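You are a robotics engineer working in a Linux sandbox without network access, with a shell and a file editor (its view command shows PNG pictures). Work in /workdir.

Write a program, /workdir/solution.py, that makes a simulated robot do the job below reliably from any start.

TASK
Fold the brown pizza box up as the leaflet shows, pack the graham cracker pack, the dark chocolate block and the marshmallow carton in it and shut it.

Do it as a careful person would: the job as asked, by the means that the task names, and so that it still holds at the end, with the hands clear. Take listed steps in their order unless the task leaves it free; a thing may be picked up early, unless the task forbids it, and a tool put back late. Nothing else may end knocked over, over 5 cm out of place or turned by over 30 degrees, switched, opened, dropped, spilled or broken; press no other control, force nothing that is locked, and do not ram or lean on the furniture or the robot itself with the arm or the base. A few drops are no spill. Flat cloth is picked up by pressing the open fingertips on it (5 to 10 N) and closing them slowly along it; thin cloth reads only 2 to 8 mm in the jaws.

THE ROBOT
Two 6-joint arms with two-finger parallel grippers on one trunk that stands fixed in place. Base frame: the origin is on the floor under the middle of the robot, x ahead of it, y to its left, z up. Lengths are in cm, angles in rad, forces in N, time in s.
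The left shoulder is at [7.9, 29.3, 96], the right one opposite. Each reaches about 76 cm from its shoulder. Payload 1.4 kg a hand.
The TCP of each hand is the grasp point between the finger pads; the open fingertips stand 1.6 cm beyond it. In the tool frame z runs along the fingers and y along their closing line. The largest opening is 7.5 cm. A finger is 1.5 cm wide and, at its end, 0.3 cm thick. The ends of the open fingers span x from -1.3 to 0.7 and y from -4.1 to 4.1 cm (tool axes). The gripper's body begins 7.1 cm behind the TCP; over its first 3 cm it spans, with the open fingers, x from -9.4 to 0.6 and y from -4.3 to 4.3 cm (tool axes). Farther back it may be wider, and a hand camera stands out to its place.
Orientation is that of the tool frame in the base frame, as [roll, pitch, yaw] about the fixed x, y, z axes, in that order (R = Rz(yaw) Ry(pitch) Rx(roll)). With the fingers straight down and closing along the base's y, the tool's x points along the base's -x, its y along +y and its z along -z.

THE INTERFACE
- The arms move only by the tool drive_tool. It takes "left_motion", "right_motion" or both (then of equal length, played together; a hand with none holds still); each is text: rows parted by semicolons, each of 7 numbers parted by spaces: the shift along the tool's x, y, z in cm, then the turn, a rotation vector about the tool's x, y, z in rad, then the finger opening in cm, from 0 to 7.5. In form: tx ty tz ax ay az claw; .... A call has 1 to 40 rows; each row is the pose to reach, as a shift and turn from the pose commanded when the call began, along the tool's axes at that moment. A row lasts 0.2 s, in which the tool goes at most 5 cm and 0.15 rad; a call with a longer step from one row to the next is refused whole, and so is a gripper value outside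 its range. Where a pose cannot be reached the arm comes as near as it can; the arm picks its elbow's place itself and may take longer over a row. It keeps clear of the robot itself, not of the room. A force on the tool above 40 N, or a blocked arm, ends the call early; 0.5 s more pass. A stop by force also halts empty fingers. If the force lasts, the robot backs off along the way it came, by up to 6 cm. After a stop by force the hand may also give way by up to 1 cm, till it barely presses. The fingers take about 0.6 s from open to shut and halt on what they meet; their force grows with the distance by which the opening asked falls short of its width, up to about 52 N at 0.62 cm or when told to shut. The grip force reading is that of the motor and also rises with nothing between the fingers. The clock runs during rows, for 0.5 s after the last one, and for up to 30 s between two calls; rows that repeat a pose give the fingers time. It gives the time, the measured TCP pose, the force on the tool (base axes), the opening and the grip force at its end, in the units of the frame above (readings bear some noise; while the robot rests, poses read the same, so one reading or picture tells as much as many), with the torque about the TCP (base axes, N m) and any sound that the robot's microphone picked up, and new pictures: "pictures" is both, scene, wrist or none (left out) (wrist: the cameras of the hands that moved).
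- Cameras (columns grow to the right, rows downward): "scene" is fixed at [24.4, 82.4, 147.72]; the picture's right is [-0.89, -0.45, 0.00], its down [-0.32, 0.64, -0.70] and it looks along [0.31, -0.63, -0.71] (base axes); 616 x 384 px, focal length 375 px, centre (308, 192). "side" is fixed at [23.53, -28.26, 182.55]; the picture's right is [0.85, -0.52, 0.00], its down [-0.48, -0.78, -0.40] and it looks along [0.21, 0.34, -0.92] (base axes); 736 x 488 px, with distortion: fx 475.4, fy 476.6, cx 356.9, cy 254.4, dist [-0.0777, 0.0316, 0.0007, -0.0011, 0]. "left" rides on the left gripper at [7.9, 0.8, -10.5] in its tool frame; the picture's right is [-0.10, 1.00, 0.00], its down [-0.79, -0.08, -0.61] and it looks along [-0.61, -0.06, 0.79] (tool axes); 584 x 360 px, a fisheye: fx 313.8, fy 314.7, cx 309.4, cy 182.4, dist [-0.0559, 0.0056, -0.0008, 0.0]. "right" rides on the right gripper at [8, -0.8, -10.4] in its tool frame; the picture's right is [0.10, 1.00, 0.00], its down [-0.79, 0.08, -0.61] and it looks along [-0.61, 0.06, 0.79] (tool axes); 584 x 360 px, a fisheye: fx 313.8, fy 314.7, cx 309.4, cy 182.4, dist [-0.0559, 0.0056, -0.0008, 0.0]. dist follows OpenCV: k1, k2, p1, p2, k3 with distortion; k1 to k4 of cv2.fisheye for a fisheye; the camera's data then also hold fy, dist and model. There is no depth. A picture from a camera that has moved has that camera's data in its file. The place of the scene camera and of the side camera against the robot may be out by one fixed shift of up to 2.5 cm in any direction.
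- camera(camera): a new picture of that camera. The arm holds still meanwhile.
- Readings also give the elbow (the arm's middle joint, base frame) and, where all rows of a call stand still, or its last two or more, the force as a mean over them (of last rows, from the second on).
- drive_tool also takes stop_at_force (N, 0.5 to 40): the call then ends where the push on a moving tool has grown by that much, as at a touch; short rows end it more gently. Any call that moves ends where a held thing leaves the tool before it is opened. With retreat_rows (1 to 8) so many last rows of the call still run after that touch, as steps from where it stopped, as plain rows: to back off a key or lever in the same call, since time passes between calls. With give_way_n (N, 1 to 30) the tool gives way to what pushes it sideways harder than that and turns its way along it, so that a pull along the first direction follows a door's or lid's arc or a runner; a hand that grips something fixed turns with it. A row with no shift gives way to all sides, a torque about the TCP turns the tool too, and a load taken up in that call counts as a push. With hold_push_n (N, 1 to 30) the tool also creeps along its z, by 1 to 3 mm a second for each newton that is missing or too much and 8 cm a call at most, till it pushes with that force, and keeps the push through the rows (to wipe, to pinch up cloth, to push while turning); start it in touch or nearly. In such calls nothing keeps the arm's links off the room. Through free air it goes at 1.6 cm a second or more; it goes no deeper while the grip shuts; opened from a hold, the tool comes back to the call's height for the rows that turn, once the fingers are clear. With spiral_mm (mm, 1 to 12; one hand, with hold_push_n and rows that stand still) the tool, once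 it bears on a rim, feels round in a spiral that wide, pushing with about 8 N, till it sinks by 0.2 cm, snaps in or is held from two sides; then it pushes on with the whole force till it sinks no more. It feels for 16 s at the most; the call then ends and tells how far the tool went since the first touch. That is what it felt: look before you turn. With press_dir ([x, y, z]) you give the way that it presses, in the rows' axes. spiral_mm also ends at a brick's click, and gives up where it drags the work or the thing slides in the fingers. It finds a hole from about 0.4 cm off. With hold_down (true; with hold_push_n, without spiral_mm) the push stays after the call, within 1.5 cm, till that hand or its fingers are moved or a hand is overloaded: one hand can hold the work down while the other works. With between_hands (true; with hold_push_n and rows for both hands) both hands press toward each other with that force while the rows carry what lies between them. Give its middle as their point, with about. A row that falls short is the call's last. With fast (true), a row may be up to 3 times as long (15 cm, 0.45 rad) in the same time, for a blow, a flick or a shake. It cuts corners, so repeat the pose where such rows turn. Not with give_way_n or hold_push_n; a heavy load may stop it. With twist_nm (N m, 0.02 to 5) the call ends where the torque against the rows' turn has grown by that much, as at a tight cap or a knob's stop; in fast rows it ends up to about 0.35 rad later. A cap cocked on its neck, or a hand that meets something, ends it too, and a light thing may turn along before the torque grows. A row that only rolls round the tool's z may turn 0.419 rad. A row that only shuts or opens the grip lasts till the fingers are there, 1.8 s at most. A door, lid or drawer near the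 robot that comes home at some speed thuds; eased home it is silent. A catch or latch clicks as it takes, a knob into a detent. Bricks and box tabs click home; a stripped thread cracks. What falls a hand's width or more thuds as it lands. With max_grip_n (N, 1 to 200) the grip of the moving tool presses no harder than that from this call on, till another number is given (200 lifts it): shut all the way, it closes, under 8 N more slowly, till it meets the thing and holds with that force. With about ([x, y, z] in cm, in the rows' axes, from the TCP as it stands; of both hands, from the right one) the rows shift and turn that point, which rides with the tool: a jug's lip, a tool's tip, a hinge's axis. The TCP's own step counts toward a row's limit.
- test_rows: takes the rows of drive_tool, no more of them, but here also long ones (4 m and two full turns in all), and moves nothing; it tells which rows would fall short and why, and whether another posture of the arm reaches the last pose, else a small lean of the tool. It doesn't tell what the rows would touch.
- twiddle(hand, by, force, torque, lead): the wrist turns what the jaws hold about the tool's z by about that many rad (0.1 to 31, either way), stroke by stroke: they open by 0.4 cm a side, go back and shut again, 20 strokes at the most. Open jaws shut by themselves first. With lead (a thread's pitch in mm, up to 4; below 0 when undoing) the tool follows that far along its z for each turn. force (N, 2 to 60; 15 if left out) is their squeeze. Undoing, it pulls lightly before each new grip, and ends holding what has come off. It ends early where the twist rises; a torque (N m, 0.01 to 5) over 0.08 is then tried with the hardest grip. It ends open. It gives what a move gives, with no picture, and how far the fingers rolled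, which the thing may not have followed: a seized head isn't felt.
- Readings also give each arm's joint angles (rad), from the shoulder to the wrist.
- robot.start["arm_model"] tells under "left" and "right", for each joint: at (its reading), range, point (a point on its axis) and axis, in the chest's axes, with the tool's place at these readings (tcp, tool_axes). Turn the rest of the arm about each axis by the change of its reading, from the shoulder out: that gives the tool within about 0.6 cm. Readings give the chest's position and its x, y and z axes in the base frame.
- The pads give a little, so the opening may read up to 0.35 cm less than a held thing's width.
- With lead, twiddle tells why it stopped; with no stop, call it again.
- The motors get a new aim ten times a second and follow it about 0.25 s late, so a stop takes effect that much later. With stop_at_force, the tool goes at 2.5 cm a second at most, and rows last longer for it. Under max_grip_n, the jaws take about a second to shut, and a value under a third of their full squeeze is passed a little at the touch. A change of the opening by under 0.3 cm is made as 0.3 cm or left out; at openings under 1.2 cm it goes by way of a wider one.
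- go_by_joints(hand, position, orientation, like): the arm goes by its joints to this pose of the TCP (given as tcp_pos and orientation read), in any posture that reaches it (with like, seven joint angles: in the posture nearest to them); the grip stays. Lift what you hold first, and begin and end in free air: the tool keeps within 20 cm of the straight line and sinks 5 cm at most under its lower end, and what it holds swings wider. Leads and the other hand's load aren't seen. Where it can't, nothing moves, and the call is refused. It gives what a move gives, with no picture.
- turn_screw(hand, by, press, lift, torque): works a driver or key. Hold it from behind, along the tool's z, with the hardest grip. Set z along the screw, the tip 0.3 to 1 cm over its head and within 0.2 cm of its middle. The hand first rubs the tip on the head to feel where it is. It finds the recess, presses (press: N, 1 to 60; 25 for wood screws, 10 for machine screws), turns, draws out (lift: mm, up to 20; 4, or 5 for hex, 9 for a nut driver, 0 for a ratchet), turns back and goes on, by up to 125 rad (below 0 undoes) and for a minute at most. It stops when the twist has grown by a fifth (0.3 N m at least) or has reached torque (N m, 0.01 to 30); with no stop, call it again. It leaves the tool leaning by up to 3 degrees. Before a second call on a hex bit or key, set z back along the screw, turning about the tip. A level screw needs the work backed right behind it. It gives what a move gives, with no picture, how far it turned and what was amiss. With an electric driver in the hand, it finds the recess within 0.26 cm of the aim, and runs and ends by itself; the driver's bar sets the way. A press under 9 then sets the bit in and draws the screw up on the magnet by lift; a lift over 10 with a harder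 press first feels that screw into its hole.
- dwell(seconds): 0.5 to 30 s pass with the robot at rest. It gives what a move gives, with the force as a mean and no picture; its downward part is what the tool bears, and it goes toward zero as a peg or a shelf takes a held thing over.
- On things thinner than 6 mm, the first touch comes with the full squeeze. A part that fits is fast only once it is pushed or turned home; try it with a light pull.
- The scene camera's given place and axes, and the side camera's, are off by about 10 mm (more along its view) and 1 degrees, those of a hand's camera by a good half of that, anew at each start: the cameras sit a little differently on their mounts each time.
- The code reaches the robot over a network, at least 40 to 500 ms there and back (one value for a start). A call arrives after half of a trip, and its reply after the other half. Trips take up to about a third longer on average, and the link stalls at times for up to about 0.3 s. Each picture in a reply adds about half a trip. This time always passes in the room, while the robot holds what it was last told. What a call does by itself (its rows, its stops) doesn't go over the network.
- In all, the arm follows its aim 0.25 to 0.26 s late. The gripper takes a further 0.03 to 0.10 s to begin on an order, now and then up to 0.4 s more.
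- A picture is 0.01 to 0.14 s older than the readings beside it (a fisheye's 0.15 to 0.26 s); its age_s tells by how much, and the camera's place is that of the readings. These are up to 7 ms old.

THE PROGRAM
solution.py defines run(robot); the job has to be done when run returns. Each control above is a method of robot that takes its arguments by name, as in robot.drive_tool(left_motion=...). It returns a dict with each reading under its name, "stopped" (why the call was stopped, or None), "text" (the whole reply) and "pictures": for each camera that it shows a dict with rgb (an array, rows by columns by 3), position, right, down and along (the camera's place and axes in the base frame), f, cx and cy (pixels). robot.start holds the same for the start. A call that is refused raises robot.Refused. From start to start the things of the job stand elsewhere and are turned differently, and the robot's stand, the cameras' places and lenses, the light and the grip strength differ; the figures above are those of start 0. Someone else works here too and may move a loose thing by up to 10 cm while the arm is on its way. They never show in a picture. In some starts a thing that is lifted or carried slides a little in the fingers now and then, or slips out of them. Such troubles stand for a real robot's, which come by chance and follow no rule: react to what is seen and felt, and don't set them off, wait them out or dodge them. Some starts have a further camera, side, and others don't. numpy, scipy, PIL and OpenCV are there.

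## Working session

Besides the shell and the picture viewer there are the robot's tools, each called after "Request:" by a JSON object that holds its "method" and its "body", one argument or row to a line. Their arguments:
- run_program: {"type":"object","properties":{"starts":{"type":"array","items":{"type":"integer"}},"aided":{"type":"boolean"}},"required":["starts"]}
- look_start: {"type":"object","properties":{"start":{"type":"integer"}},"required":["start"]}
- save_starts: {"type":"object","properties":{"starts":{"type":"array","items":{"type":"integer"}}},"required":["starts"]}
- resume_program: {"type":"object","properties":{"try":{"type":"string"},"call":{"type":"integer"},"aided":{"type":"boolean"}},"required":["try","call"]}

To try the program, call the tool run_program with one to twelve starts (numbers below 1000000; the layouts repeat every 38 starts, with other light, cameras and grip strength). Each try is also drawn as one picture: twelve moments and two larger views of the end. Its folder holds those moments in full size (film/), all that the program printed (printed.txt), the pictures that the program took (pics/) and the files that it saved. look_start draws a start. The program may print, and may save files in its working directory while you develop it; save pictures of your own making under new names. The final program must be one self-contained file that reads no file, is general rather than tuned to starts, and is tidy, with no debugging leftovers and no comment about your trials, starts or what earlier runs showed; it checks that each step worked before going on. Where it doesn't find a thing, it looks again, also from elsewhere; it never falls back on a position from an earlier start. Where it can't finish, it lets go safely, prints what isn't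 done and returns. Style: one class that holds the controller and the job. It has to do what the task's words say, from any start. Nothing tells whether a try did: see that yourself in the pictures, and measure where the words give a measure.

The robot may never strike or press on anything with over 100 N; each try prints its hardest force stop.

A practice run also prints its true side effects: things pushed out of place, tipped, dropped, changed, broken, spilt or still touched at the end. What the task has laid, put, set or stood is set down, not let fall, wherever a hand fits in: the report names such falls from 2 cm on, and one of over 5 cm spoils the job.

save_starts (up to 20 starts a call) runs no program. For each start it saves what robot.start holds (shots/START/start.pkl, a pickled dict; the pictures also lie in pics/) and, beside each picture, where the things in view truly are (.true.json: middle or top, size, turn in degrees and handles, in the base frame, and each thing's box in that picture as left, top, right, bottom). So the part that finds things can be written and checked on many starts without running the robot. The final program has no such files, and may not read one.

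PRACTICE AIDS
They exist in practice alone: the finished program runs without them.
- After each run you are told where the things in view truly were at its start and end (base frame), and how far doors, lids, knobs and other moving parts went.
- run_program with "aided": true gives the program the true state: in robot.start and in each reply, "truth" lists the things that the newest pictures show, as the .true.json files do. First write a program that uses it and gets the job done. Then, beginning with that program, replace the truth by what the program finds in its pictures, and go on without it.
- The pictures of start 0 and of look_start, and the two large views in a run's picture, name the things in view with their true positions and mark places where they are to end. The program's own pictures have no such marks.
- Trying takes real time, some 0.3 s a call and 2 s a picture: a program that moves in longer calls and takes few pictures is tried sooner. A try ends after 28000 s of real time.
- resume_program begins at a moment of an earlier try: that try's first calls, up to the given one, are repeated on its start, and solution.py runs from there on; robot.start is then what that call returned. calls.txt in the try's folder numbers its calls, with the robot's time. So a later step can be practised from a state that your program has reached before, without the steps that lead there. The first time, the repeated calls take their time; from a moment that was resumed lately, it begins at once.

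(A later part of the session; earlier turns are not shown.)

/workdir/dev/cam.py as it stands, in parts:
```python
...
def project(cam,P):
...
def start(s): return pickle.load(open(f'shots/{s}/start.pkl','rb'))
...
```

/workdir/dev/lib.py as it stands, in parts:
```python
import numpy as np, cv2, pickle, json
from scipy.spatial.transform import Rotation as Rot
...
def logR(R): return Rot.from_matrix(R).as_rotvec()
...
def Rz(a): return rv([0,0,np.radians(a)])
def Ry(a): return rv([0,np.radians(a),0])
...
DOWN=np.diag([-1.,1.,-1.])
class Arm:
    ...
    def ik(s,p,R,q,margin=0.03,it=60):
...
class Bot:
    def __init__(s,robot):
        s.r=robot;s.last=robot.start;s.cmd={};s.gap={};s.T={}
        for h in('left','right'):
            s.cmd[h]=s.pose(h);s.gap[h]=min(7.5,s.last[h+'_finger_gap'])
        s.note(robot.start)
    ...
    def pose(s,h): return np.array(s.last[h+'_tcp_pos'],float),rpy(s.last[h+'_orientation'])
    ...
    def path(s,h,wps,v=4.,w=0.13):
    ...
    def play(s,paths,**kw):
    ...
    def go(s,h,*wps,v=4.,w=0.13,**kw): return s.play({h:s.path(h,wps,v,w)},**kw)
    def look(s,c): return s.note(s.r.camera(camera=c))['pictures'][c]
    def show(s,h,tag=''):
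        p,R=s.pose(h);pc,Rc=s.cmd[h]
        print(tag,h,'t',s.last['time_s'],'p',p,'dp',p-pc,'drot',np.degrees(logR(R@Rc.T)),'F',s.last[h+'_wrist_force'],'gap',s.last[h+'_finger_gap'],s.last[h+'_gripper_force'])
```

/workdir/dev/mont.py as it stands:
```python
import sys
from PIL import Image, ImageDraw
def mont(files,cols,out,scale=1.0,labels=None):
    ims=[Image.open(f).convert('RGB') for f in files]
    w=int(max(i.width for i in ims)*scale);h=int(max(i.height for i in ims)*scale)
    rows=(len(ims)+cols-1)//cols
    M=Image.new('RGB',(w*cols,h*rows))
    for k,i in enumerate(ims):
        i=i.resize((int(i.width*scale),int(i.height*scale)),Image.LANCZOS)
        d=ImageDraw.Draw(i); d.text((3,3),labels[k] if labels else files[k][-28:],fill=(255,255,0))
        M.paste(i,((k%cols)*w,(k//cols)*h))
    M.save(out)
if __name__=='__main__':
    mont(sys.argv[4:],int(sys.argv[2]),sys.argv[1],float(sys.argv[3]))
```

View /workdir/runs/003_start20/film.png

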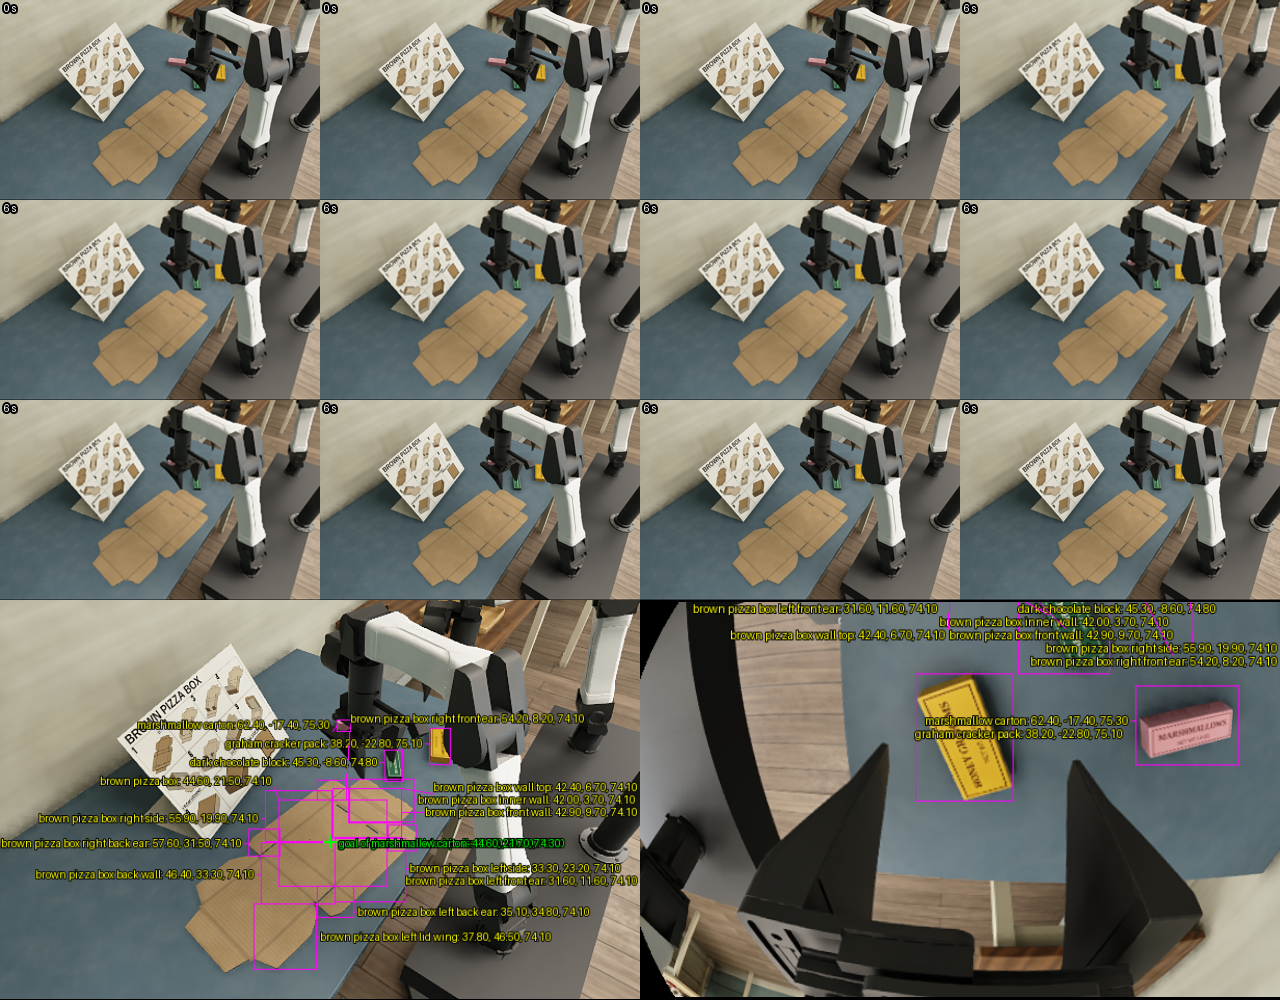

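```bash
cd /workdir; python3 - <<'E'
import re
s=open('dev/lib.py').read()
s=s.replace("""        s.last=r
""","""        s.last={**s.last,**r}
        for ln in r['text'].split('\\n'):
            if not re.match(r'(time_s|(left|right)_(tcp|ori|wrist|moment|finger|gripper|joint|elbow)|chest|(left|right) joints allow|truth)',ln) and ln.strip(): print('   >>',ln[:400])
""").replace("import numpy as np, cv2","import re, numpy as np, cv2")
open('dev/lib.py','w').write(s)
E
cat > solution.py <<'E'
import sys,os
sys.path.insert(0,'/workdir/dev')
from lib import *
def rows(b,h,wps):
    p0,R0=b.cmd[h]
    return '; '.join(' '.join('%.4f'%x for x in np.r_[R0.T@(p-p0),logR(R0.T@R),np.clip(g,0,7.5)]) for p,R,g in b.path(h,wps,v=1,w=.13)[:40])
def run(robot):
    b=Bot(robot)
    b.play({'left':b.path('left',[([36,22,100],DOWN)]),'right':b.path('right',[([38,-14,100],DOWN)])})
    print(robot.test_rows(left_motion=rows(b,'left',[([38,-14,100],DOWN)]))['text'])
    b.go('left',([38,8,112],Rz(-80)@DOWN@Ry(15)),pictures='wrist'); b.show('left')
    b.go('right',([38,-14,100],Rz(-90)@DOWN)); b.look('left'); b.show('right')
    b.go('right',([38,-14,100],Rz(80)@DOWN)); b.look('left'); b.show('right')
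    b.go('right',([38,-14,100],Rz(0)@DOWN,0),pictures='wrist'); b.show('right');b.look('left')
    b.go('right',(None,None,3),pictures='wrist'); b.show('right')
E
```

```text
(no output)
```

Request:
{"method": "run_program", "body": {
  "starts": [20]
}}

```text
start 20: the program ran to its end; ended at 16 s after 10 calls; force stops 0; side effects: none; picture: runs/004_start20/film.png
truly, at the start (base frame, cm): brown pizza box middle [44.6, 21.5, 74.1], turned -8.0 degrees; graham cracker pack middle [38.2, -22.8, 75.1], turned 115.0 degrees; brown pizza box inside top [44.6, 21.7, 74.3], turned -8.0 degrees; dark chocolate block middle [45.3, -8.6, 74.8], turned 124.0 degrees; marshmallow carton middle [62.4, -17.4, 75.3], turned 24.0 degrees; brown pizza box left front ear middle [31.6, 11.6, 74.1], turned to -0.0 degrees (shut 90.0, open 0.0); brown pizza box left side middle [33.3, 23.2, 74.1], turned to -0.0 degrees (shut 90.0, open 0.0); brown pizza box front wall middle [42.9, 9.7, 74.1], turned to -0.0 degrees (shut 90.0, open 0.0); brown pizza box wall top middle [42.4, 6.7, 74.1], turned to -0.0 degrees (shut 90.0, open 0.0); brown pizza box inner wall middle [42.0, 3.7, 74.1], turned to -0.0 degrees (shut 90.0, open 0.0); brown pizza box left back ear middle [35.1, 34.8, 74.1], turned to 0.0 degrees (shut 90.0, open 0.0); brown pizza box back wall middle [46.4, 33.3, 74.1], turned to -0.0 degrees (shut 90.0, open 0.0); brown pizza box right front ear middle [54.2, 8.2, 74.1], turned to -0.0 degrees (shut 90.0, open 0.0); brown pizza box right side middle [55.9, 19.9, 74.1], turned to -0.0 degrees (shut 90.0, open 0.0); brown pizza box right back ear middle [57.6, 31.5, 74.1], turned to 0.0 degrees (shut 90.0, open 0.0); brown pizza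 box left lid wing middle [37.8, 46.5, 74.1], turned to 0.0 degrees (shut 90.0, open 0.0)
truly, at the end (base frame, cm): brown pizza box middle [44.6, 21.5, 74.1], turned -8.0 degrees; graham cracker pack middle [38.2, -22.8, 75.1], turned 115.0 degrees; brown pizza box inside top [44.6, 21.7, 74.3], turned -8.0 degrees; dark chocolate block middle [45.3, -8.6, 74.8], turned 124.0 degrees; marshmallow carton middle [62.4, -17.4, 75.3], turned 24.0 degrees; brown pizza box left side middle [33.3, 23.2, 74.1], turned to -0.0 degrees (shut 90.0, open 0.0); brown pizza box left front ear middle [31.6, 11.6, 74.1], turned to -0.0 degrees (shut 90.0, open 0.0); brown pizza box front wall middle [42.9, 9.7, 74.1], turned to -0.0 degrees (shut 90.0, open 0.0); brown pizza box left back ear middle [35.1, 34.8, 74.1], turned to 0.0 degrees (shut 90.0, open 0.0); brown pizza box wall top middle [42.4, 6.7, 74.1], turned to -0.0 degrees (shut 90.0, open 0.0); brown pizza box back wall middle [46.4, 33.3, 74.1], turned to -0.0 degrees (shut 90.0, open 0.0); brown pizza box inner wall middle [42.0, 3.7, 74.1], turned to -0.0 degrees (shut 90.0, open 0.0); brown pizza box right side middle [55.9, 19.9, 74.1], turned to -0.0 degrees (shut 90.0, open 0.0); brown pizza box right front ear middle [54.2, 8.2, 74.1], turned to -0.0 degrees (shut 90.0, open 0.0); brown pizza box right back ear middle [57.6, 31.5, 74.1], turned to 0.0 degrees (shut 90.0, open 0.0); brown pizza box left lid wing middle [37.8, 46.5, 74.1], turned to 0.0 degrees (shut 90.0, open 0.0)
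truly, parts that move: brown pizza box left front ear turns from 90 (shut) to 0 (open) degrees: -0 at the start, -0 to -0 on the way, -0 at the end; brown pizza box left side turns from 90 (shut) to 0 (open) degrees: -0 at the start, -0 to -0 on the way, -0 at the end; brown pizza box front wall turns from 90 (shut) to 0 (open) degrees: -0 at the start, -0 to -0 on the way, -0 at the end; brown pizza box wall top turns from 90 (shut) to 0 (open) degrees: -0 at the start, -0 to -0 on the way, -0 at the end; brown pizza box inner wall turns from 90 (shut) to 0 (open) degrees: -0 at the start, -0 to -0 on the way, -0 at the end; brown pizza box left back ear turns from 90 (shut) to 0 (open) degrees: 0 at the start, 0 to 0 on the way, 0 at the end; brown pizza box back wall turns from 90 (shut) to 0 (open) degrees: -0 at the start, -0 to -0 on the way, -0 at the end; brown pizza box right front ear turns from 90 (shut) to 0 (open) degrees: -0 at the start, -0 to -0 on the way, -0 at the end
left hand would fall short: row 13, 14, 15, 16, 17, 18, 19, 20, 21, 22, 23, 24, 25, 26, 27, 28, 29, 30, 31, 32, 33, 34, 35, 36, 37 (row 13: joint 4 at its end (1 is at the shoulder); short by 0.9 cm and 0.0 rad; no clear posture reaches the last pose from here)
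   >> left hand out of reach, approached as far as the arm can: row 2 (row 2: joint 4 at its end (1 is at the shoulder); short by 1.3 cm and 0.087 rad)
 left t 2.4 p [ 36.56  20.25 100.88] dp [ -1.44  12.25 -11.12] drot [-10.25 -11.57  70.29] F [-2.2, 1.0, -2.1] gap 7.49 0.0
   >> taken
 right t 5.8 p [ 38.03 -13.98  99.82] dp [ 0.03  0.02 -0.18] drot [-0.11  0.09  0.18] F [-5.1, -2.3, -2.8] gap 7.49 0.0
   >> taken
 right t 11.3 p [ 38.08 -14.12  99.9 ] dp [ 0.08 -0.12 -0.1 ] drot [-0.15  0.12 -0.38] F [-6.7, -3.6, -3.6] gap 7.49 0.0
 right t 14.3 p [ 38.   -14.02  99.77] dp [ 0.   -0.02 -0.23] drot [0.02 0.29 0.09] F [5.3, 2.7, 2.6] gap 0.0 39.7
   >> taken
   >> left_mean force: [-1.28, 0.8, -1.3]
   >> right_mean force: [4.0, 1.99, 1.66]
 right t 15.6 p [ 38.04 -13.99  99.76] dp [ 0.04  0.01 -0.24] drot [0.09 0.23 0.21] F [2.4, 2.0, 1.3] gap 2.99 0.1
```

```bash
cd /workdir; cat > dev/t1.py <<'E'
import sys; sys.path.insert(0,'dev')
from lib import *; from cam import *
d=start(20);A={h:Arm(d['arm_model'][h]) for h in('left','right')}
for h in A: print(A[h].rng.T)
for tilt in (30,40,50):
  for yaw in (-50,-70,-90):
    for p in ([36,8,90],[40,8,92],[38,10,88]):
        R=Rz(yaw)@Ry(-tilt)@DOWN
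        q,e=A['left'].ik(np.array(p,float),R,A['left'].at)
        print(tilt,yaw,p,q,round(e,2),'cam',p+R@[7.9,.8,-10.5],R@[-.61,-.06,.79])
E
python3 dev/t1.py | tail -27
```

```text
30 -50 [36, 8, 90] [ 0.6   0.14  2.04  0.46  1.44 -0.24] 0.0 cam [28.84 17.78 95.14] [ 0.55 -0.75 -0.38]
30 -50 [40, 8, 92] [ 0.54  0.24  1.83  0.57  1.41 -0.29] 0.0 cam [32.84 17.78 97.14] [ 0.55 -0.75 -0.38]
30 -50 [38, 10, 88] [ 0.52  0.2   2.06  0.39  1.4  -0.31] 0.0 cam [30.84 19.78 93.14] [ 0.55 -0.75 -0.38]
30 -70 [36, 8, 90] [ 0.56  0.18  1.98  0.55  1.26 -0.6 ] 0.01 cam [32.62 19.64 95.14] [ 0.26 -0.89 -0.38]
30 -70 [40, 8, 92] [ 0.5   0.29  1.76  0.68  1.23 -0.65] 0.01 cam [36.62 19.64 97.14] [ 0.26 -0.89 -0.38]
30 -70 [38, 10, 88] [ 0.48  0.24  1.99  0.51  1.22 -0.67] 0.01 cam [34.62 21.64 93.14] [ 0.26 -0.89 -0.38]
30 -90 [36, 8, 90] [ 0.53  0.26  1.87  0.73  1.12 -0.98] 0.0 cam [36.8  20.09 95.14] [-0.06 -0.92 -0.38]
30 -90 [40, 8, 92] [ 0.47  0.37  1.63  0.88  1.11 -1.04] 0.01 cam [40.8  20.09 97.14] [-0.06 -0.92 -0.38]
30 -90 [38, 10, 88] [ 0.45  0.32  1.87  0.71  1.1  -1.06] 0.01 cam [38.8  22.09 93.14] [-0.06 -0.92 -0.38]
40 -50 [36, 8, 90] [ 0.57  0.03  2.23  0.2   1.38 -0.23] 0.0 cam [28.38 18.32 92.97] [ 0.58 -0.79 -0.21]
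40 -50 [40, 8, 92] [ 0.51  0.13  2.04  0.31  1.34 -0.28] 0.01 cam [32.38 18.32 94.97] [ 0.58 -0.79 -0.21]
40 -50 [38, 10, 88] [ 0.48  0.1   2.25  0.14  1.33 -0.3 ] 0.0 cam [30.38 20.32 90.97] [ 0.58 -0.79 -0.21]
40 -70 [36, 8, 90] [ 0.5   0.09  2.14  0.34  1.13 -0.59] 0.0 cam [32.37 20.3  92.97] [ 0.28 -0.94 -0.21]
40 -70 [40, 8, 92] [ 0.45  0.2   1.93  0.47  1.1  -0.64] 0.0 cam [36.37 20.3  94.97] [ 0.28 -0.94 -0.21]
40 -70 [38, 10, 88] [ 0.42  0.17  2.14  0.3   1.09 -0.67] 0.0 cam [34.37 22.3  90.97] [ 0.28 -0.94 -0.21]
40 -90 [36, 8, 90] [ 0.45  0.21  1.98  0.6   0.96 -1.  ] 0.01 cam [36.8  20.8  92.97] [-0.06 -0.98 -0.21]
40 -90 [40, 8, 92] [ 0.41  0.32  1.75  0.75  0.94 -1.06] 0.0 cam [40.8  20.8  94.97] [-0.06 -0.98 -0.21]
40 -90 [38, 10, 88] [ 0.38  0.28  1.96  0.59  0.93 -1.09] 0.0 cam [38.8  22.8  90.97] [-0.06 -0.98 -0.21]
50 -50 [36, 8, 90] [ 0.55 -0.05  2.42 -0.08  1.32 -0.21] 0.01 cam [28.18 18.57 90.7 ] [ 0.6  -0.8  -0.04]
50 -50 [40, 8, 92] [ 0.48  0.04  2.23  0.03  1.27 -0.26] 0.0 cam [32.18 18.57 92.7 ] [ 0.6  -0.8  -0.04]
50 -50 [38, 10, 88] [ 0.45  0.04  2.43 -0.15  1.25 -0.28] 0.0 cam [30.18 20.57 88.7 ] [ 0.6  -0.8  -0.04]
50 -70 [36, 8, 90] [ 0.44  0.03  2.3   0.1   1.   -0.56] 0.0 cam [32.26 20.6  90.7 ] [ 0.28 -0.96 -0.04]
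50 -70 [40, 8, 92] [ 0.39  0.13  2.1   0.23  0.97 -0.61] 0.0 cam [36.26 20.6  92.7 ] [ 0.28 -0.96 -0.04]
50 -70 [38, 10, 88] [ 0.36  0.12  2.29  0.07  0.95 -0.65] 0.01 cam [34.26 22.6  88.7 ] [ 0.28 -0.96 -0.04]
50 -90 [36, 8, 90] [ 0.38  0.18  2.09  0.45  0.78 -1.01] 0.0 cam [36.8  21.12 90.7 ] [-0.06 -1.   -0.04]
50 -90 [40, 8, 92] [ 0.34  0.29  1.86  0.61  0.76 -1.07] 0.0 cam [40.8  21.12 92.7 ] [-0.06 -1.   -0.04]
50 -90 [38, 10, 88] [ 0.31  0.27  2.05  0.47  0.75 -1.12] 0.0 cam [38.8  23.12 88.7 ] [-0.06 -1.   -0.04]
```

```bash
cd /workdir; cat > solution.py <<'E'
import sys,os
sys.path.insert(0,'/workdir/dev')
from lib import *
def run(robot):
    b=Bot(robot);out=[]
    b.play({'left':b.path('left',[([36,8,90],Rz(-90)@Ry(-50)@DOWN,7.5)]),'right':b.path('right',[([38,-20,90],DOWN)])})
    for yaw,g,y in ((0,7.5,-6),(0,0,-6),(90,0,-4),(90,7.5,-4),(-85,7.5,-10),(-85,0,-10)):
        b.go('right',([38,y,90],Rz(yaw)@DOWN,g),(None,None,g,4),w=.15)
        out.append((b.look('left'),b.pose('right'),g))
    pickle.dump(out,open('out.pkl','wb'))
    b.go('left',([36,22,90],DOWN,0))
    for y in range(-10,22,4):
        b.go('right',([38,y,90],DOWN,0));b.show('right')
        if np.linalg.norm(b.pose('right')[0]-b.cmd['right'][0])>1.5: break
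    b.look('side')
E
```

```text
(no output)
```

Request:
{"method": "run_program", "body": {
  "starts": [20]
}}

```text
start 20: the program ran to its end; ended at 32 s after 20 calls; force stops 0; side effects: none; picture: runs/005_start20/film.png
truly, at the start (base frame, cm): brown pizza box middle [44.6, 21.5, 74.1], turned -8.0 degrees; graham cracker pack middle [38.2, -22.8, 75.1], turned 115.0 degrees; brown pizza box inside top [44.6, 21.7, 74.3], turned -8.0 degrees; dark chocolate block middle [45.3, -8.6, 74.8], turned 124.0 degrees; marshmallow carton middle [62.4, -17.4, 75.3], turned 24.0 degrees; brown pizza box left front ear middle [31.6, 11.6, 74.1], turned to -0.0 degrees (shut 90.0, open 0.0); brown pizza box left side middle [33.3, 23.2, 74.1], turned to -0.0 degrees (shut 90.0, open 0.0); brown pizza box front wall middle [42.9, 9.7, 74.1], turned to -0.0 degrees (shut 90.0, open 0.0); brown pizza box wall top middle [42.4, 6.7, 74.1], turned to -0.0 degrees (shut 90.0, open 0.0); brown pizza box inner wall middle [42.0, 3.7, 74.1], turned to -0.0 degrees (shut 90.0, open 0.0); brown pizza box left back ear middle [35.1, 34.8, 74.1], turned to 0.0 degrees (shut 90.0, open 0.0); brown pizza box back wall middle [46.4, 33.3, 74.1], turned to -0.0 degrees (shut 90.0, open 0.0); brown pizza box right front ear middle [54.2, 8.2, 74.1], turned to -0.0 degrees (shut 90.0, open 0.0); brown pizza box right side middle [55.9, 19.9, 74.1], turned to -0.0 degrees (shut 90.0, open 0.0); brown pizza box right back ear middle [57.6, 31.5, 74.1], turned to 0.0 degrees (shut 90.0, open 0.0); brown pizza box left lid wing middle [37.8, 46.5, 74.1], turned to 0.0 degrees (shut 90.0, open 0.0)
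truly, at the end (base frame, cm): brown pizza box middle [44.6, 21.5, 74.1], turned -8.0 degrees; graham cracker pack middle [38.2, -22.8, 75.1], turned 115.0 degrees; brown pizza box inside top [44.6, 21.7, 74.3], turned -8.0 degrees; dark chocolate block middle [45.3, -8.6, 74.8], turned 124.0 degrees; marshmallow carton middle [62.4, -17.4, 75.3], turned 24.0 degrees; brown pizza box left side middle [33.3, 23.2, 74.1], turned to -0.0 degrees (shut 90.0, open 0.0); brown pizza box inner wall middle [42.0, 3.7, 74.1], turned to -0.0 degrees (shut 90.0, open 0.0); brown pizza box wall top middle [42.4, 6.7, 74.1], turned to -0.0 degrees (shut 90.0, open 0.0); brown pizza box front wall middle [42.9, 9.7, 74.1], turned to -0.0 degrees (shut 90.0, open 0.0); brown pizza box left front ear middle [31.6, 11.6, 74.1], turned to -0.0 degrees (shut 90.0, open 0.0); brown pizza box left back ear middle [35.1, 34.8, 74.1], turned to 0.0 degrees (shut 90.0, open 0.0); brown pizza box back wall middle [46.4, 33.3, 74.1], turned to -0.0 degrees (shut 90.0, open 0.0); brown pizza box right front ear middle [54.2, 8.2, 74.1], turned to -0.0 degrees (shut 90.0, open 0.0); brown pizza box right side middle [55.9, 19.9, 74.1], turned to -0.0 degrees (shut 90.0, open 0.0); brown pizza box right back ear middle [57.6, 31.5, 74.1], turned to 0.0 degrees (shut 90.0, open 0.0); brown pizza box left lid wing middle [37.8, 46.5, 74.1], turned to 0.0 degrees (shut 90.0, open 0.0)
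truly, parts that move: brown pizza box left front ear turns from 90 (shut) to 0 (open) degrees: -0 at the start, -0 to -0 on the way, -0 at the end; brown pizza box left side turns from 90 (shut) to 0 (open) degrees: -0 at the start, -0 to -0 on the way, -0 at the end; brown pizza box front wall turns from 90 (shut) to 0 (open) degrees: -0 at the start, -0 to -0 on the way, -0 at the end; brown pizza box wall top turns from 90 (shut) to 0 (open) degrees: -0 at the start, -0 to -0 on the way, -0 at the end; brown pizza box inner wall turns from 90 (shut) to 0 (open) degrees: -0 at the start, -0 to -0 on the way, -0 at the end; brown pizza box left back ear turns from 90 (shut) to 0 (open) degrees: 0 at the start, 0 to 0 on the way, 0 at the end; brown pizza box back wall turns from 90 (shut) to 0 (open) degrees: -0 at the start, -0 to -0 on the way, -0 at the end; brown pizza box right front ear turns from 90 (shut) to 0 (open) degrees: -0 at the start, -0 to -0 on the way, -0 at the end
   >> left_mean force: [-1.45, -0.16, 0.05]
   >> right_mean force: [-3.5, -2.36, -0.64]
   >> taken
   >> left_mean force: [-1.19, -0.27, -0.13]
   >> right_mean force: [1.56, 0.68, 0.22]
   >> taken
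   >> left_mean force: [-1.12, -0.24, -0.09]
   >> right_mean force: [2.29, 2.16, 0.24]
   >> taken
   >> left_mean force: [-0.96, 0.04, -0.05]
   >> right_mean force: [1.08, 1.13, -0.08]
   >> taken
   >> left_mean force: [-1.09, 0.0, -0.1]
   >> right_mean force: [2.4, 1.2, 0.12]
   >> taken
   >> left_mean force: [-1.06, -0.39, 0.33]
   >> right_mean force: [0.17, 0.19, -0.5]
   >> taken
 right t 28.4 p [37.93 -9.98 90.17] dp [-0.07  0.02  0.17] drot [ 0.03 -0.17 -0.09] F [-5.2, -2.0, -0.6] gap 0.0 43.4
 right t 29.3 p [38.07 -6.24 90.19] dp [ 0.07 -0.24  0.19] drot [ 0.03 -0.29  0.21] F [-7.7, -5.0, -2.5] gap 0.0 44.5
 right t 30.1 p [37.99 -2.08 90.31] dp [-0.01 -0.08  0.31] drot [-0.02 -0.    0.21] F [-6.9, -6.2, -2.2] gap 0.0 44.3
 right t 30.9 p [38.    2.01 90.43] dp [0.   0.01 0.43] drot [-0.02 -0.    0.21] F [-4.2, -4.4, -0.2] gap 0.0 44.4
   >> right hand out of reach, approached as far as the arm can: row 1 (row 1: joint 4 at its end (1 is at the shoulder); short by 2.1 cm and 0.0 rad)
 right t 31.7 p [37.9   3.91 90.14] dp [-0.1  -2.09  0.14] drot [0.09 0.   0.21] F [7.1, 5.6, 2.2] gap 0.0 44.4
   >> taken
```

```bash
cd /workdir; cat > dev/t2.py <<'E'
import sys; sys.path.insert(0,'dev')
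from lib import *; from cam import *
out=pickle.load(open('runs/005_start20/out.pkl','rb'))
ims=[]
for cam,(p,R),g in out:
    # rectify onto the plane through the TCP that faces the camera
    ax=R[:,0] if abs(R[0,0])>.7 else R[:,1]
    U,Z=np.meshgrid(np.arange(-14,14,.05),np.arange(-24,5,.05))
    P=p+U[...,None]*ax+Z[...,None]*R[:,2]
    uv=project(cam,P).astype(np.float32)
    im=cv2.remap(cam['rgb'],uv[...,0],uv[...,1],cv2.INTER_CUBIC)
    im=(255*(im/255.)**.55).astype(np.uint8)
    for u in range(-14,14,2): im[::4,(u+14)*20]=(255,0,0) if u else (0,255,0)
    for z in range(-24,5,2): im[(z+24)*20,::4]=(255,0,0) if z else (0,255,0)
    ims.append(im)
cv2.imwrite('view/a.png',np.vstack([np.hstack(ims[:3]),np.hstack(ims[3:])])[...,::-1])
E
python3 dev/t2.py
```

```text
(no output)
```

View /workdir/view/a.png

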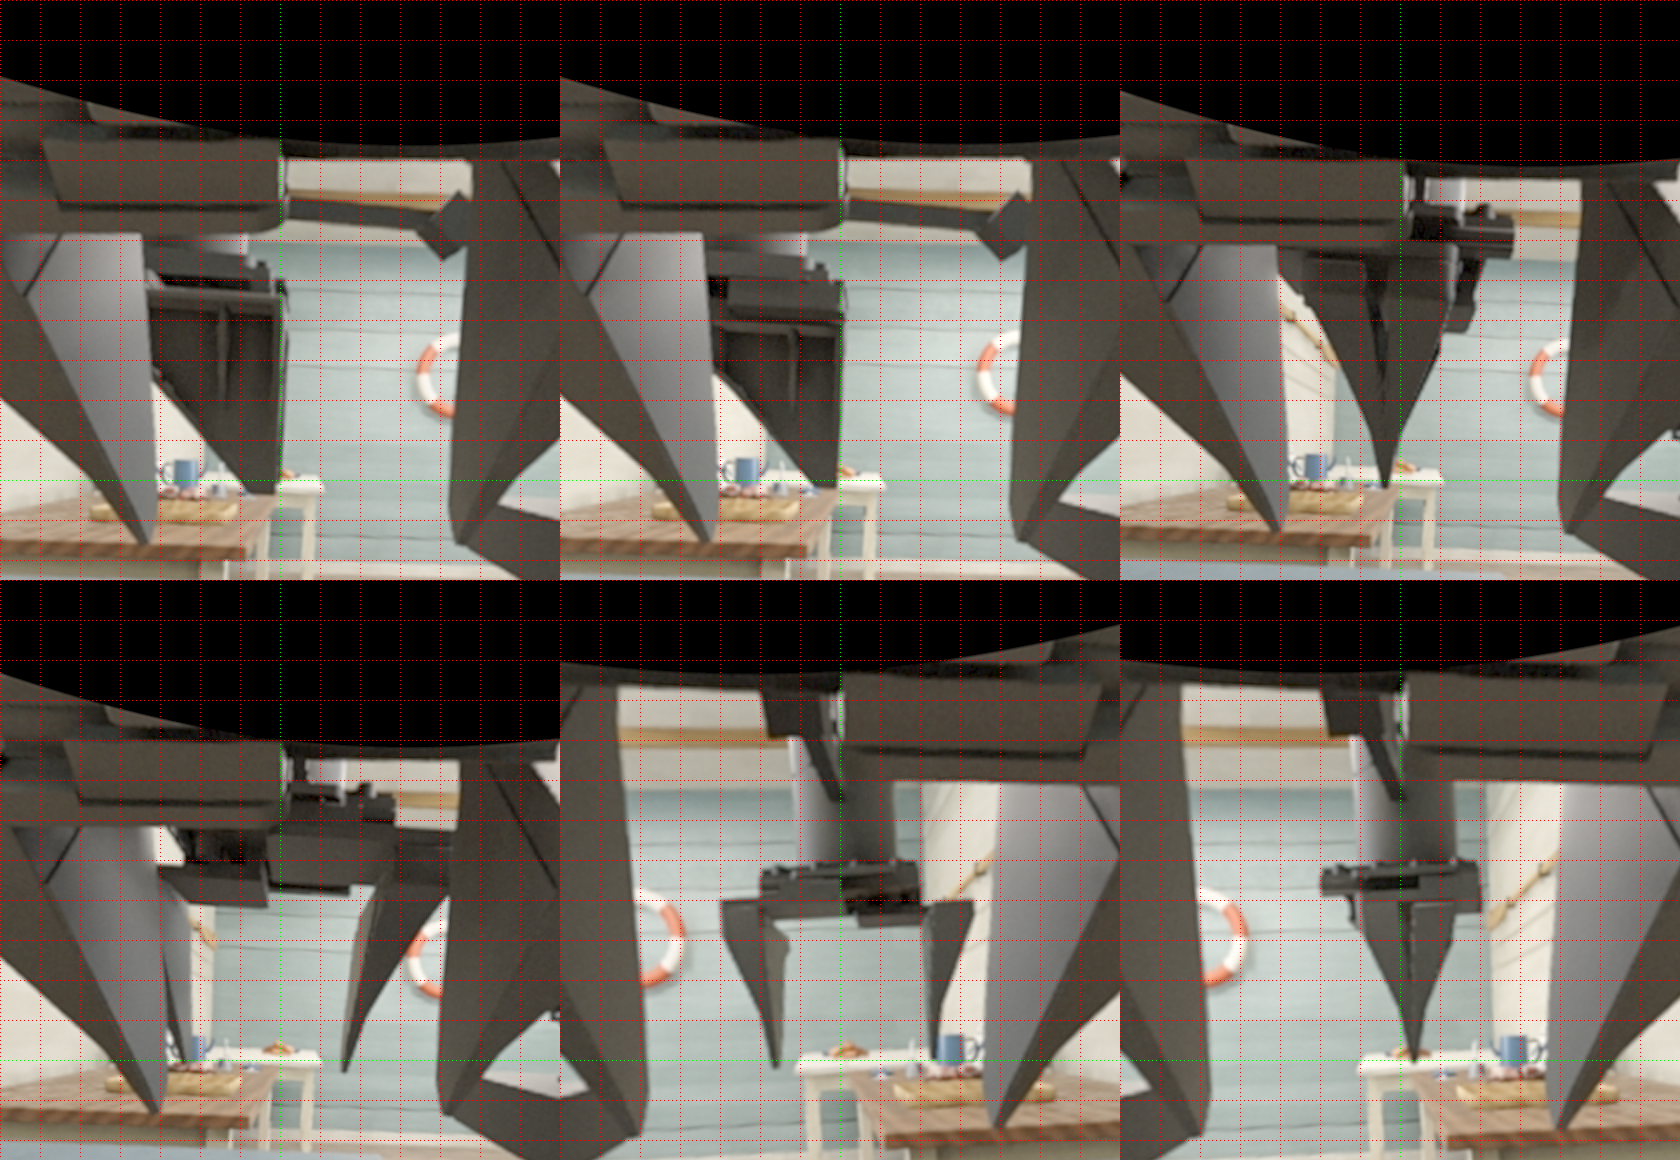

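```bash
cd /workdir; python3 - <<'E'
s=open('dev/lib.py').read()
s=s.replace("chest|(left|right) joints allow|truth)","chest|(left|right) joints allow|truth|taken|(left|right)_mean)")
s+='''
    def box(s):
        t=s.T['brown pizza box'];return np.array([t['centre'][0],t['centre'][1],74.]),Rz(t['yaw'])
    def ang(s,tag=''):
        t=s.T['brown pizza box']
        ab=lambda n:''.join(w[0] for w in n.split())
        now={x['name'].replace('brown pizza box ','') for x in s.last.get('truth') or []}
        print(tag,'box',t['centre'],t['yaw'],t['tilt'],' '.join(f"{ab(n)}={x['now']:.0f}" for n,x in sorted(s.T.items()) if 'now' in x and n in now and abs(x['now'])>.5))
def tcp_for(tip,R,y=0.,x=-.25): return np.array(tip,float)-R@np.array([x,y,1.6])
'''
open('dev/lib.py','w').write(s)
E
cat > solution.py <<'E'
import sys,os
sys.path.insert(0,'/workdir/dev')
from lib import *
def run(robot):
    b=Bot(robot);c,Rb=b.box();W=lambda x,y,z:c+Rb@[x,y,z]
    Rr=Rb@Rz(70)@Ry(-30)@DOWN
    b.go('right',(tcp_for(W(2,-7,8),Rr),Rr,0),(tcp_for(W(2,-7,2),Rr),Rr,0));b.show('right')
    b.go('right',(tcp_for(W(2,-7,-1.5),Rr),Rr,0),v=.3,stop_at_force=8);b.show('right');print(b.pose('right')[0]-tcp_for(W(2,-7,0),Rr))
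    b.go('right',(b.cmd['right'][0]-[0,0,.3],None));b.show('right')
    R=Rb@Ry(-30)@Rz(-90)@DOWN;g=4;y=g/2
    print(R[:,1],R[:,2])
    y*=-np.sign((Rb.T@R[:,1])[0])
    T=lambda x,z:tcp_for(W(x,4,z),R,y)
    b.go('left',(T(-16.5,8),R,g),(T(-16.5,2),R,g));b.show('left')
    b.go('left',(T(-16.5,-1.5),R,g),v=.3,stop_at_force=5,pictures='wrist');b.show('left');off=b.pose('left')[0]-T(-16.5,0);print(off)
    dz=off[2]
    for x,z in ((-14.5,0),(-13.9,0),(-13.5,0),(-13.4,.5),(-13.2,1.2),(-12.5,2),(-11.5,2.5),(-10,3),(-8.5,3),(-7,3),(-6,2.5),(-10,3),(-13,3)):
        b.go('left',(T(x,z+dz),R,g),v=.5,pictures='wrist' if x in(-13.5,-13.2,-10) else None);b.show('left',(x,z));b.ang()
    robot.dwell(seconds=20);b.look('side');b.ang()
E
```

```text
(no output)
```

Request:
{"method": "run_program", "body": {
  "starts": [37],
  "aided": true
}}

```text
start 37: the program ran to its end; ended at 54 s after 20 calls; force stops 0; side effects: none; picture: runs/006_start37/film.png
truly, at the start (base frame, cm): brown pizza box middle [46.6, 2.2, 74.1], turned 2.0 degrees; graham cracker pack middle [22.1, -27.0, 75.1], turned -92.0 degrees; brown pizza box inside top [46.6, 2.4, 74.3], turned 2.0 degrees; dark chocolate block middle [40.6, -22.0, 74.8], turned -162.0 degrees; marshmallow carton middle [40.9, -37.2, 75.3], turned -142.0 degrees; brown pizza box left side middle [35.2, 1.8, 74.1], turned to -0.0 degrees (shut 90.0, open 0.0); brown pizza box left front ear middle [35.6, -9.9, 74.1], turned to -0.0 degrees (shut 90.0, open 0.0); brown pizza box left back ear middle [34.9, 13.6, 74.1], turned to 0.0 degrees (shut 90.0, open 0.0); brown pizza box front wall middle [47.0, -9.7, 74.1], turned to -0.0 degrees (shut 90.0, open 0.0); brown pizza box wall top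 middle [47.1, -12.8, 74.1], turned to -0.0 degrees (shut 90.0, open 0.0); brown pizza box inner wall middle [47.2, -15.9, 74.1], turned to -0.0 degrees (shut 90.0, open 0.0); brown pizza box back wall middle [46.3, 14.1, 74.1], turned to -0.0 degrees (shut 90.0, open 0.0); brown pizza box left lid wing middle [35.6, 25.5, 74.1], turned to 0.0 degrees (shut 90.0, open 0.0); brown pizza box right side middle [58.1, 2.5, 74.1], turned to -0.0 degrees (shut 90.0, open 0.0); brown pizza box right front ear middle [58.4, -9.2, 74.1], turned to -0.0 degrees (shut 90.0, open 0.0); brown pizza box lid middle [46.0, 25.5, 74.1], turned to 0.0 degrees (shut 90.0, open 0.0)
truly, at the end (base frame, cm): brown pizza box middle [46.7, 2.2, 74.2], turned 2.0 degrees; graham cracker pack middle [22.1, -27.0, 75.1], turned -92.0 degrees; brown pizza box inside top [46.7, 2.4, 74.3], turned 2.0 degrees; dark chocolate block middle [40.6, -22.0, 74.8], turned -162.0 degrees; marshmallow carton middle [40.9, -37.2, 75.3], turned -142.0 degrees; brown pizza box front wall middle [47.1, -9.7, 74.2], turned to 0.0 degrees (shut 90.0, open 0.0); brown pizza box left side middle [35.3, 1.8, 74.1], turned to -0.0 degrees (shut 90.0, open 0.0); brown pizza box wall top middle [47.2, -12.8, 74.2], turned to -0.0 degrees (shut 90.0, open 0.0); brown pizza box inner wall middle [47.3, -15.9, 74.2], turned to -0.0 degrees (shut 90.0, open 0.0); brown pizza box right front ear middle [58.5, -9.2, 74.2], turned to 0.0 degrees (shut 90.0, open 0.0); brown pizza box left back ear middle [35.0, 13.6, 74.2], turned to 0.0 degrees (shut 90.0, open 0.0); brown pizza box right side middle [58.1, 2.6, 74.2], turned to 0.0 degrees (shut 90.0, open 0.0); brown pizza box left front ear middle [35.7, -9.9, 74.2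], turned to 0.0 degrees (shut 90.0, open 0.0); brown pizza box back wall middle [46.4, 14.1, 74.2], turned to -0.0 degrees (shut 90.0, open 0.0); brown pizza box left lid wing middle [35.6, 25.5, 74.1], turned to 0.0 degrees (shut 90.0, open 0.0); brown pizza box right back ear middle [57.8, 14.3, 74.2], turned to 0.0 degrees (shut 90.0, open 0.0)
truly, parts that move: brown pizza box left side turns from 90 (shut) to 0 (open) degrees: -0 at the start, -0 to -0 on the way, -0 at the end; brown pizza box left front ear turns from 90 (shut) to 0 (open) degrees: -0 at the start, -0 to -0 on the way, 0 at the end; brown pizza box left back ear turns from 90 (shut) to 0 (open) degrees: 0 at the start, 0 to 0 on the way, 0 at the end; brown pizza box front wall turns from 90 (shut) to 0 (open) degrees: -0 at the start, -0 to -0 on the way, 0 at the end; brown pizza box wall top turns from 90 (shut) to 0 (open) degrees: -0 at the start, -0 to -0 on the way, -0 at the end; brown pizza box inner wall turns from 90 (shut) to 0 (open) degrees: -0 at the start, -0 to -0 on the way, -0 at the end; brown pizza box back wall turns from 90 (shut) to 0 (open) degrees: -0 at the start, -0 to -0 on the way, -0 at the end; brown pizza box left lid wing turns from 90 (shut) to 0 (open) degrees: 0 at the start, 0 to 0 on the way, 0 at the end
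2] F [1.9, -2.2, -0.2] gap 4.0 0.0
   >> stopped in row 10 (left hand): the force on the tool changed by as much as was asked; the commanded pose now lies on the row's line, as far along as the tool got
STOPPED stopped in row 10 (left hand): the force on the tool changed by as much as was asked; the commanded pose now lies on the row's line, as far along as the tool got
 left t 12.9 p [30.8   5.8  76.26] dp [0. 0. 0.] drot [0. 0. 0.] F [0.0, 0.3, 0.5] gap 4.0 0.0
[-0.09 -0.1  -0.13]
(-14.5, 0) left t 14.8 p [32.92  6.16 76.31] dp [0.03 0.19 0.05] drot [ 0.12 -0.17  0.07] F [-0.6, 1.5, 1.3] gap 4.0 0.1
 box [46.7, 2.2, 74.2] 2.0 0 
(-13.9, 0) left t 15.9 p [33.57  6.16 76.32] dp [0.08 0.17 0.06] drot [ 0.13 -0.28  0.3 ] F [-1.2, 0.3, 1.1] gap 4.0 0.0
 box [46.7, 2.2, 74.2] 2.0 0 
(-13.5, 0) left t 16.9 p [33.96  6.26 76.19] dp [ 0.07  0.25 -0.07] drot [ 0.29 -0.22  0.19] F [-1.0, 1.4, 1.4] gap 4.0 0.2
 box [46.7, 2.2, 74.2] 2.0 0 
(-13.4, 0.5) left t 18.2 p [33.94  6.37 76.44] dp [-0.05  0.36 -0.32] drot [ 0.52 -0.1   0.19] F [-1.4, 1.2, 0.4] gap 4.0 0.1
 box [46.7, 2.2, 74.2] 2.0 0 
(-13.2, 1.2) left t 19.4 p [34.24  6.35 77.16] dp [ 0.05  0.33 -0.3 ] drot [ 0.52 -0.15  0.19] F [0.3, -0.2, -1.3] gap 4.0 0.0
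 box [46.7, 2.2, 74.2] 2.0 0 
(-12.5, 2) left t 20.8 p [34.93  6.27 77.95] dp [ 0.04  0.23 -0.31] drot [ 0.52 -0.1   0.19] F [-0.4, 0.3, -2.9] gap 4.0 0.1
 box [46.7, 2.2, 74.2] 2.0 0 
(-11.5, 2.5) left t 22.2 p [35.91  6.38 78.45] dp [ 0.02  0.3  -0.31] drot [0.4  0.02 0.3 ] F [-2.2, 2.4, -0.4] gap 4.0 0.0
 box [46.7, 2.2, 74.2] 2.0 0 
(-10, 3) left t 23.7 p [37.43  6.27 79.19] dp [ 0.04  0.14 -0.07] drot [ 0.12 -0.28  0.19] F [0.2, -0.9, -1.4] gap 4.0 0.1
 box [46.7, 2.2, 74.2] 2.0 0 
(-8.5, 3) left t 25.2 p [38.87  6.27 79.31] dp [-0.02  0.09  0.05] drot [ 0.13 -0.4   0.3 ] F [-0.7, 1.1, -1.3] gap 4.0 0.0
 box [46.7, 2.2, 74.2] 2.0 0 
(-7, 3) left t 26.8 p [40.43  6.34 79.41] dp [0.04 0.1  0.15] drot [ 0.02 -0.4   0.3 ] F [-1.9, 2.6, 0.3] gap 4.0 0.0
 box [46.7, 2.2, 74.2] 2.0 0 
(-6, 2.5) left t 28.1 p [41.29  6.47 78.86] dp [-0.1  0.2  0.1] drot [ 0.24 -0.16  0.19] F [-1.6, 1.0, 0.9] gap 4.0 0.0
 box [46.7, 2.2, 74.2] 2.0 0 
(-10, 3) left t 30.7 p [37.47  6.34 79.02] dp [ 0.08  0.21 -0.24] drot [0.16 0.24 0.02] F [-0.1, 2.3, 0.3] gap 4.0 0.1
 box [46.7, 2.2, 74.2] 2.0 0 
(-13, 3) left t 33.0 p [34.49  6.18 79.02] dp [ 0.1   0.15 -0.24] drot [0.16 0.24 0.02] F [1.3, -1.2, -0.7] gap 4.0 0.1
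 box [46.7, 2.2, 74.2] 2.0 0 
 box [46.7, 2.2, 74.2] 2.0 0
```

```bash
cd /workdir; head -12 runs/006_start37/printed.txt | cut -c1-220; ls runs/006_start37/pics/*.png; python3 dev/mont.py view/a.png 2 1.3 $(ls runs/006_start37/pics/*_left.png | tail -n +2 | head -3) $(ls runs/006_start37/pics/*_side.png | tail -1)
```

```text
 right t 3.3 p [48.53 -5.69 77.4 ] dp [0.   0.   0.14] drot [-0.01 -0.29 -0.16] F [-0.3, -0.9, 2.8] gap 0.0 37.5
   >> stopped in row 7 (right hand): the force on the tool changed by as much as was asked; the commanded pose now lies on the row's line, as far along as the tool got
STOPPED stopped in row 7 (right hand): the force on the tool changed by as much as was asked; the commanded pose now lies on the row's line, as far along as the tool got
 right t 5.4 p [48.58 -5.68 76.5 ] dp [0. 0. 0.] drot [0. 0. 0.] F [2.1, 0.6, 0.6] gap 0.0 37.9
[0.05 0.01 1.24]
 right t 6.4 p [48.58 -5.67 76.47] dp [0.   0.01 0.27] drot [0. 0. 0.] F [1.6, 0.5, 1.1] gap 0.0 37.6
[0.87 0.03 0.5 ] [ 0.5   0.02 -0.87]
   >> the left forearm leant on something, up to 7 N
 left t 10.1 p [30.78  5.58 78.54] dp [-0.11 -0.32  0.15] drot [-0.41  0.16  0.02] F [1.9, -2.2, -0.2] gap 4.0 0.0
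   >> stopped in row 10 (left hand): the force on the tool changed by as much as was asked; the commanded pose now lies on the row's line, as far along as the tool got
STOPPED stopped in row 10 (left hand): the force on the tool changed by as much as was asked; the commanded pose now lies on the row's line, as far along as the tool got
 left t 12.9 p [30.8   5.8  76.26] dp [0. 0. 0.] drot [0. 0. 0.] F [0.0, 0.3, 0.5] gap 4.0 0.0
runs/006_start37/pics/000_left.png
runs/006_start37/pics/000_right.png
runs/006_start37/pics/000_scene.png
runs/006_start37/pics/000_side.png
runs/006_start37/pics/006_left.png
runs/006_start37/pics/010_left.png
runs/006_start37/pics/013_left.png
runs/006_start37/pics/016_left.png
runs/006_start37/pics/021_left.png
runs/006_start37/pics/026_side.png
```

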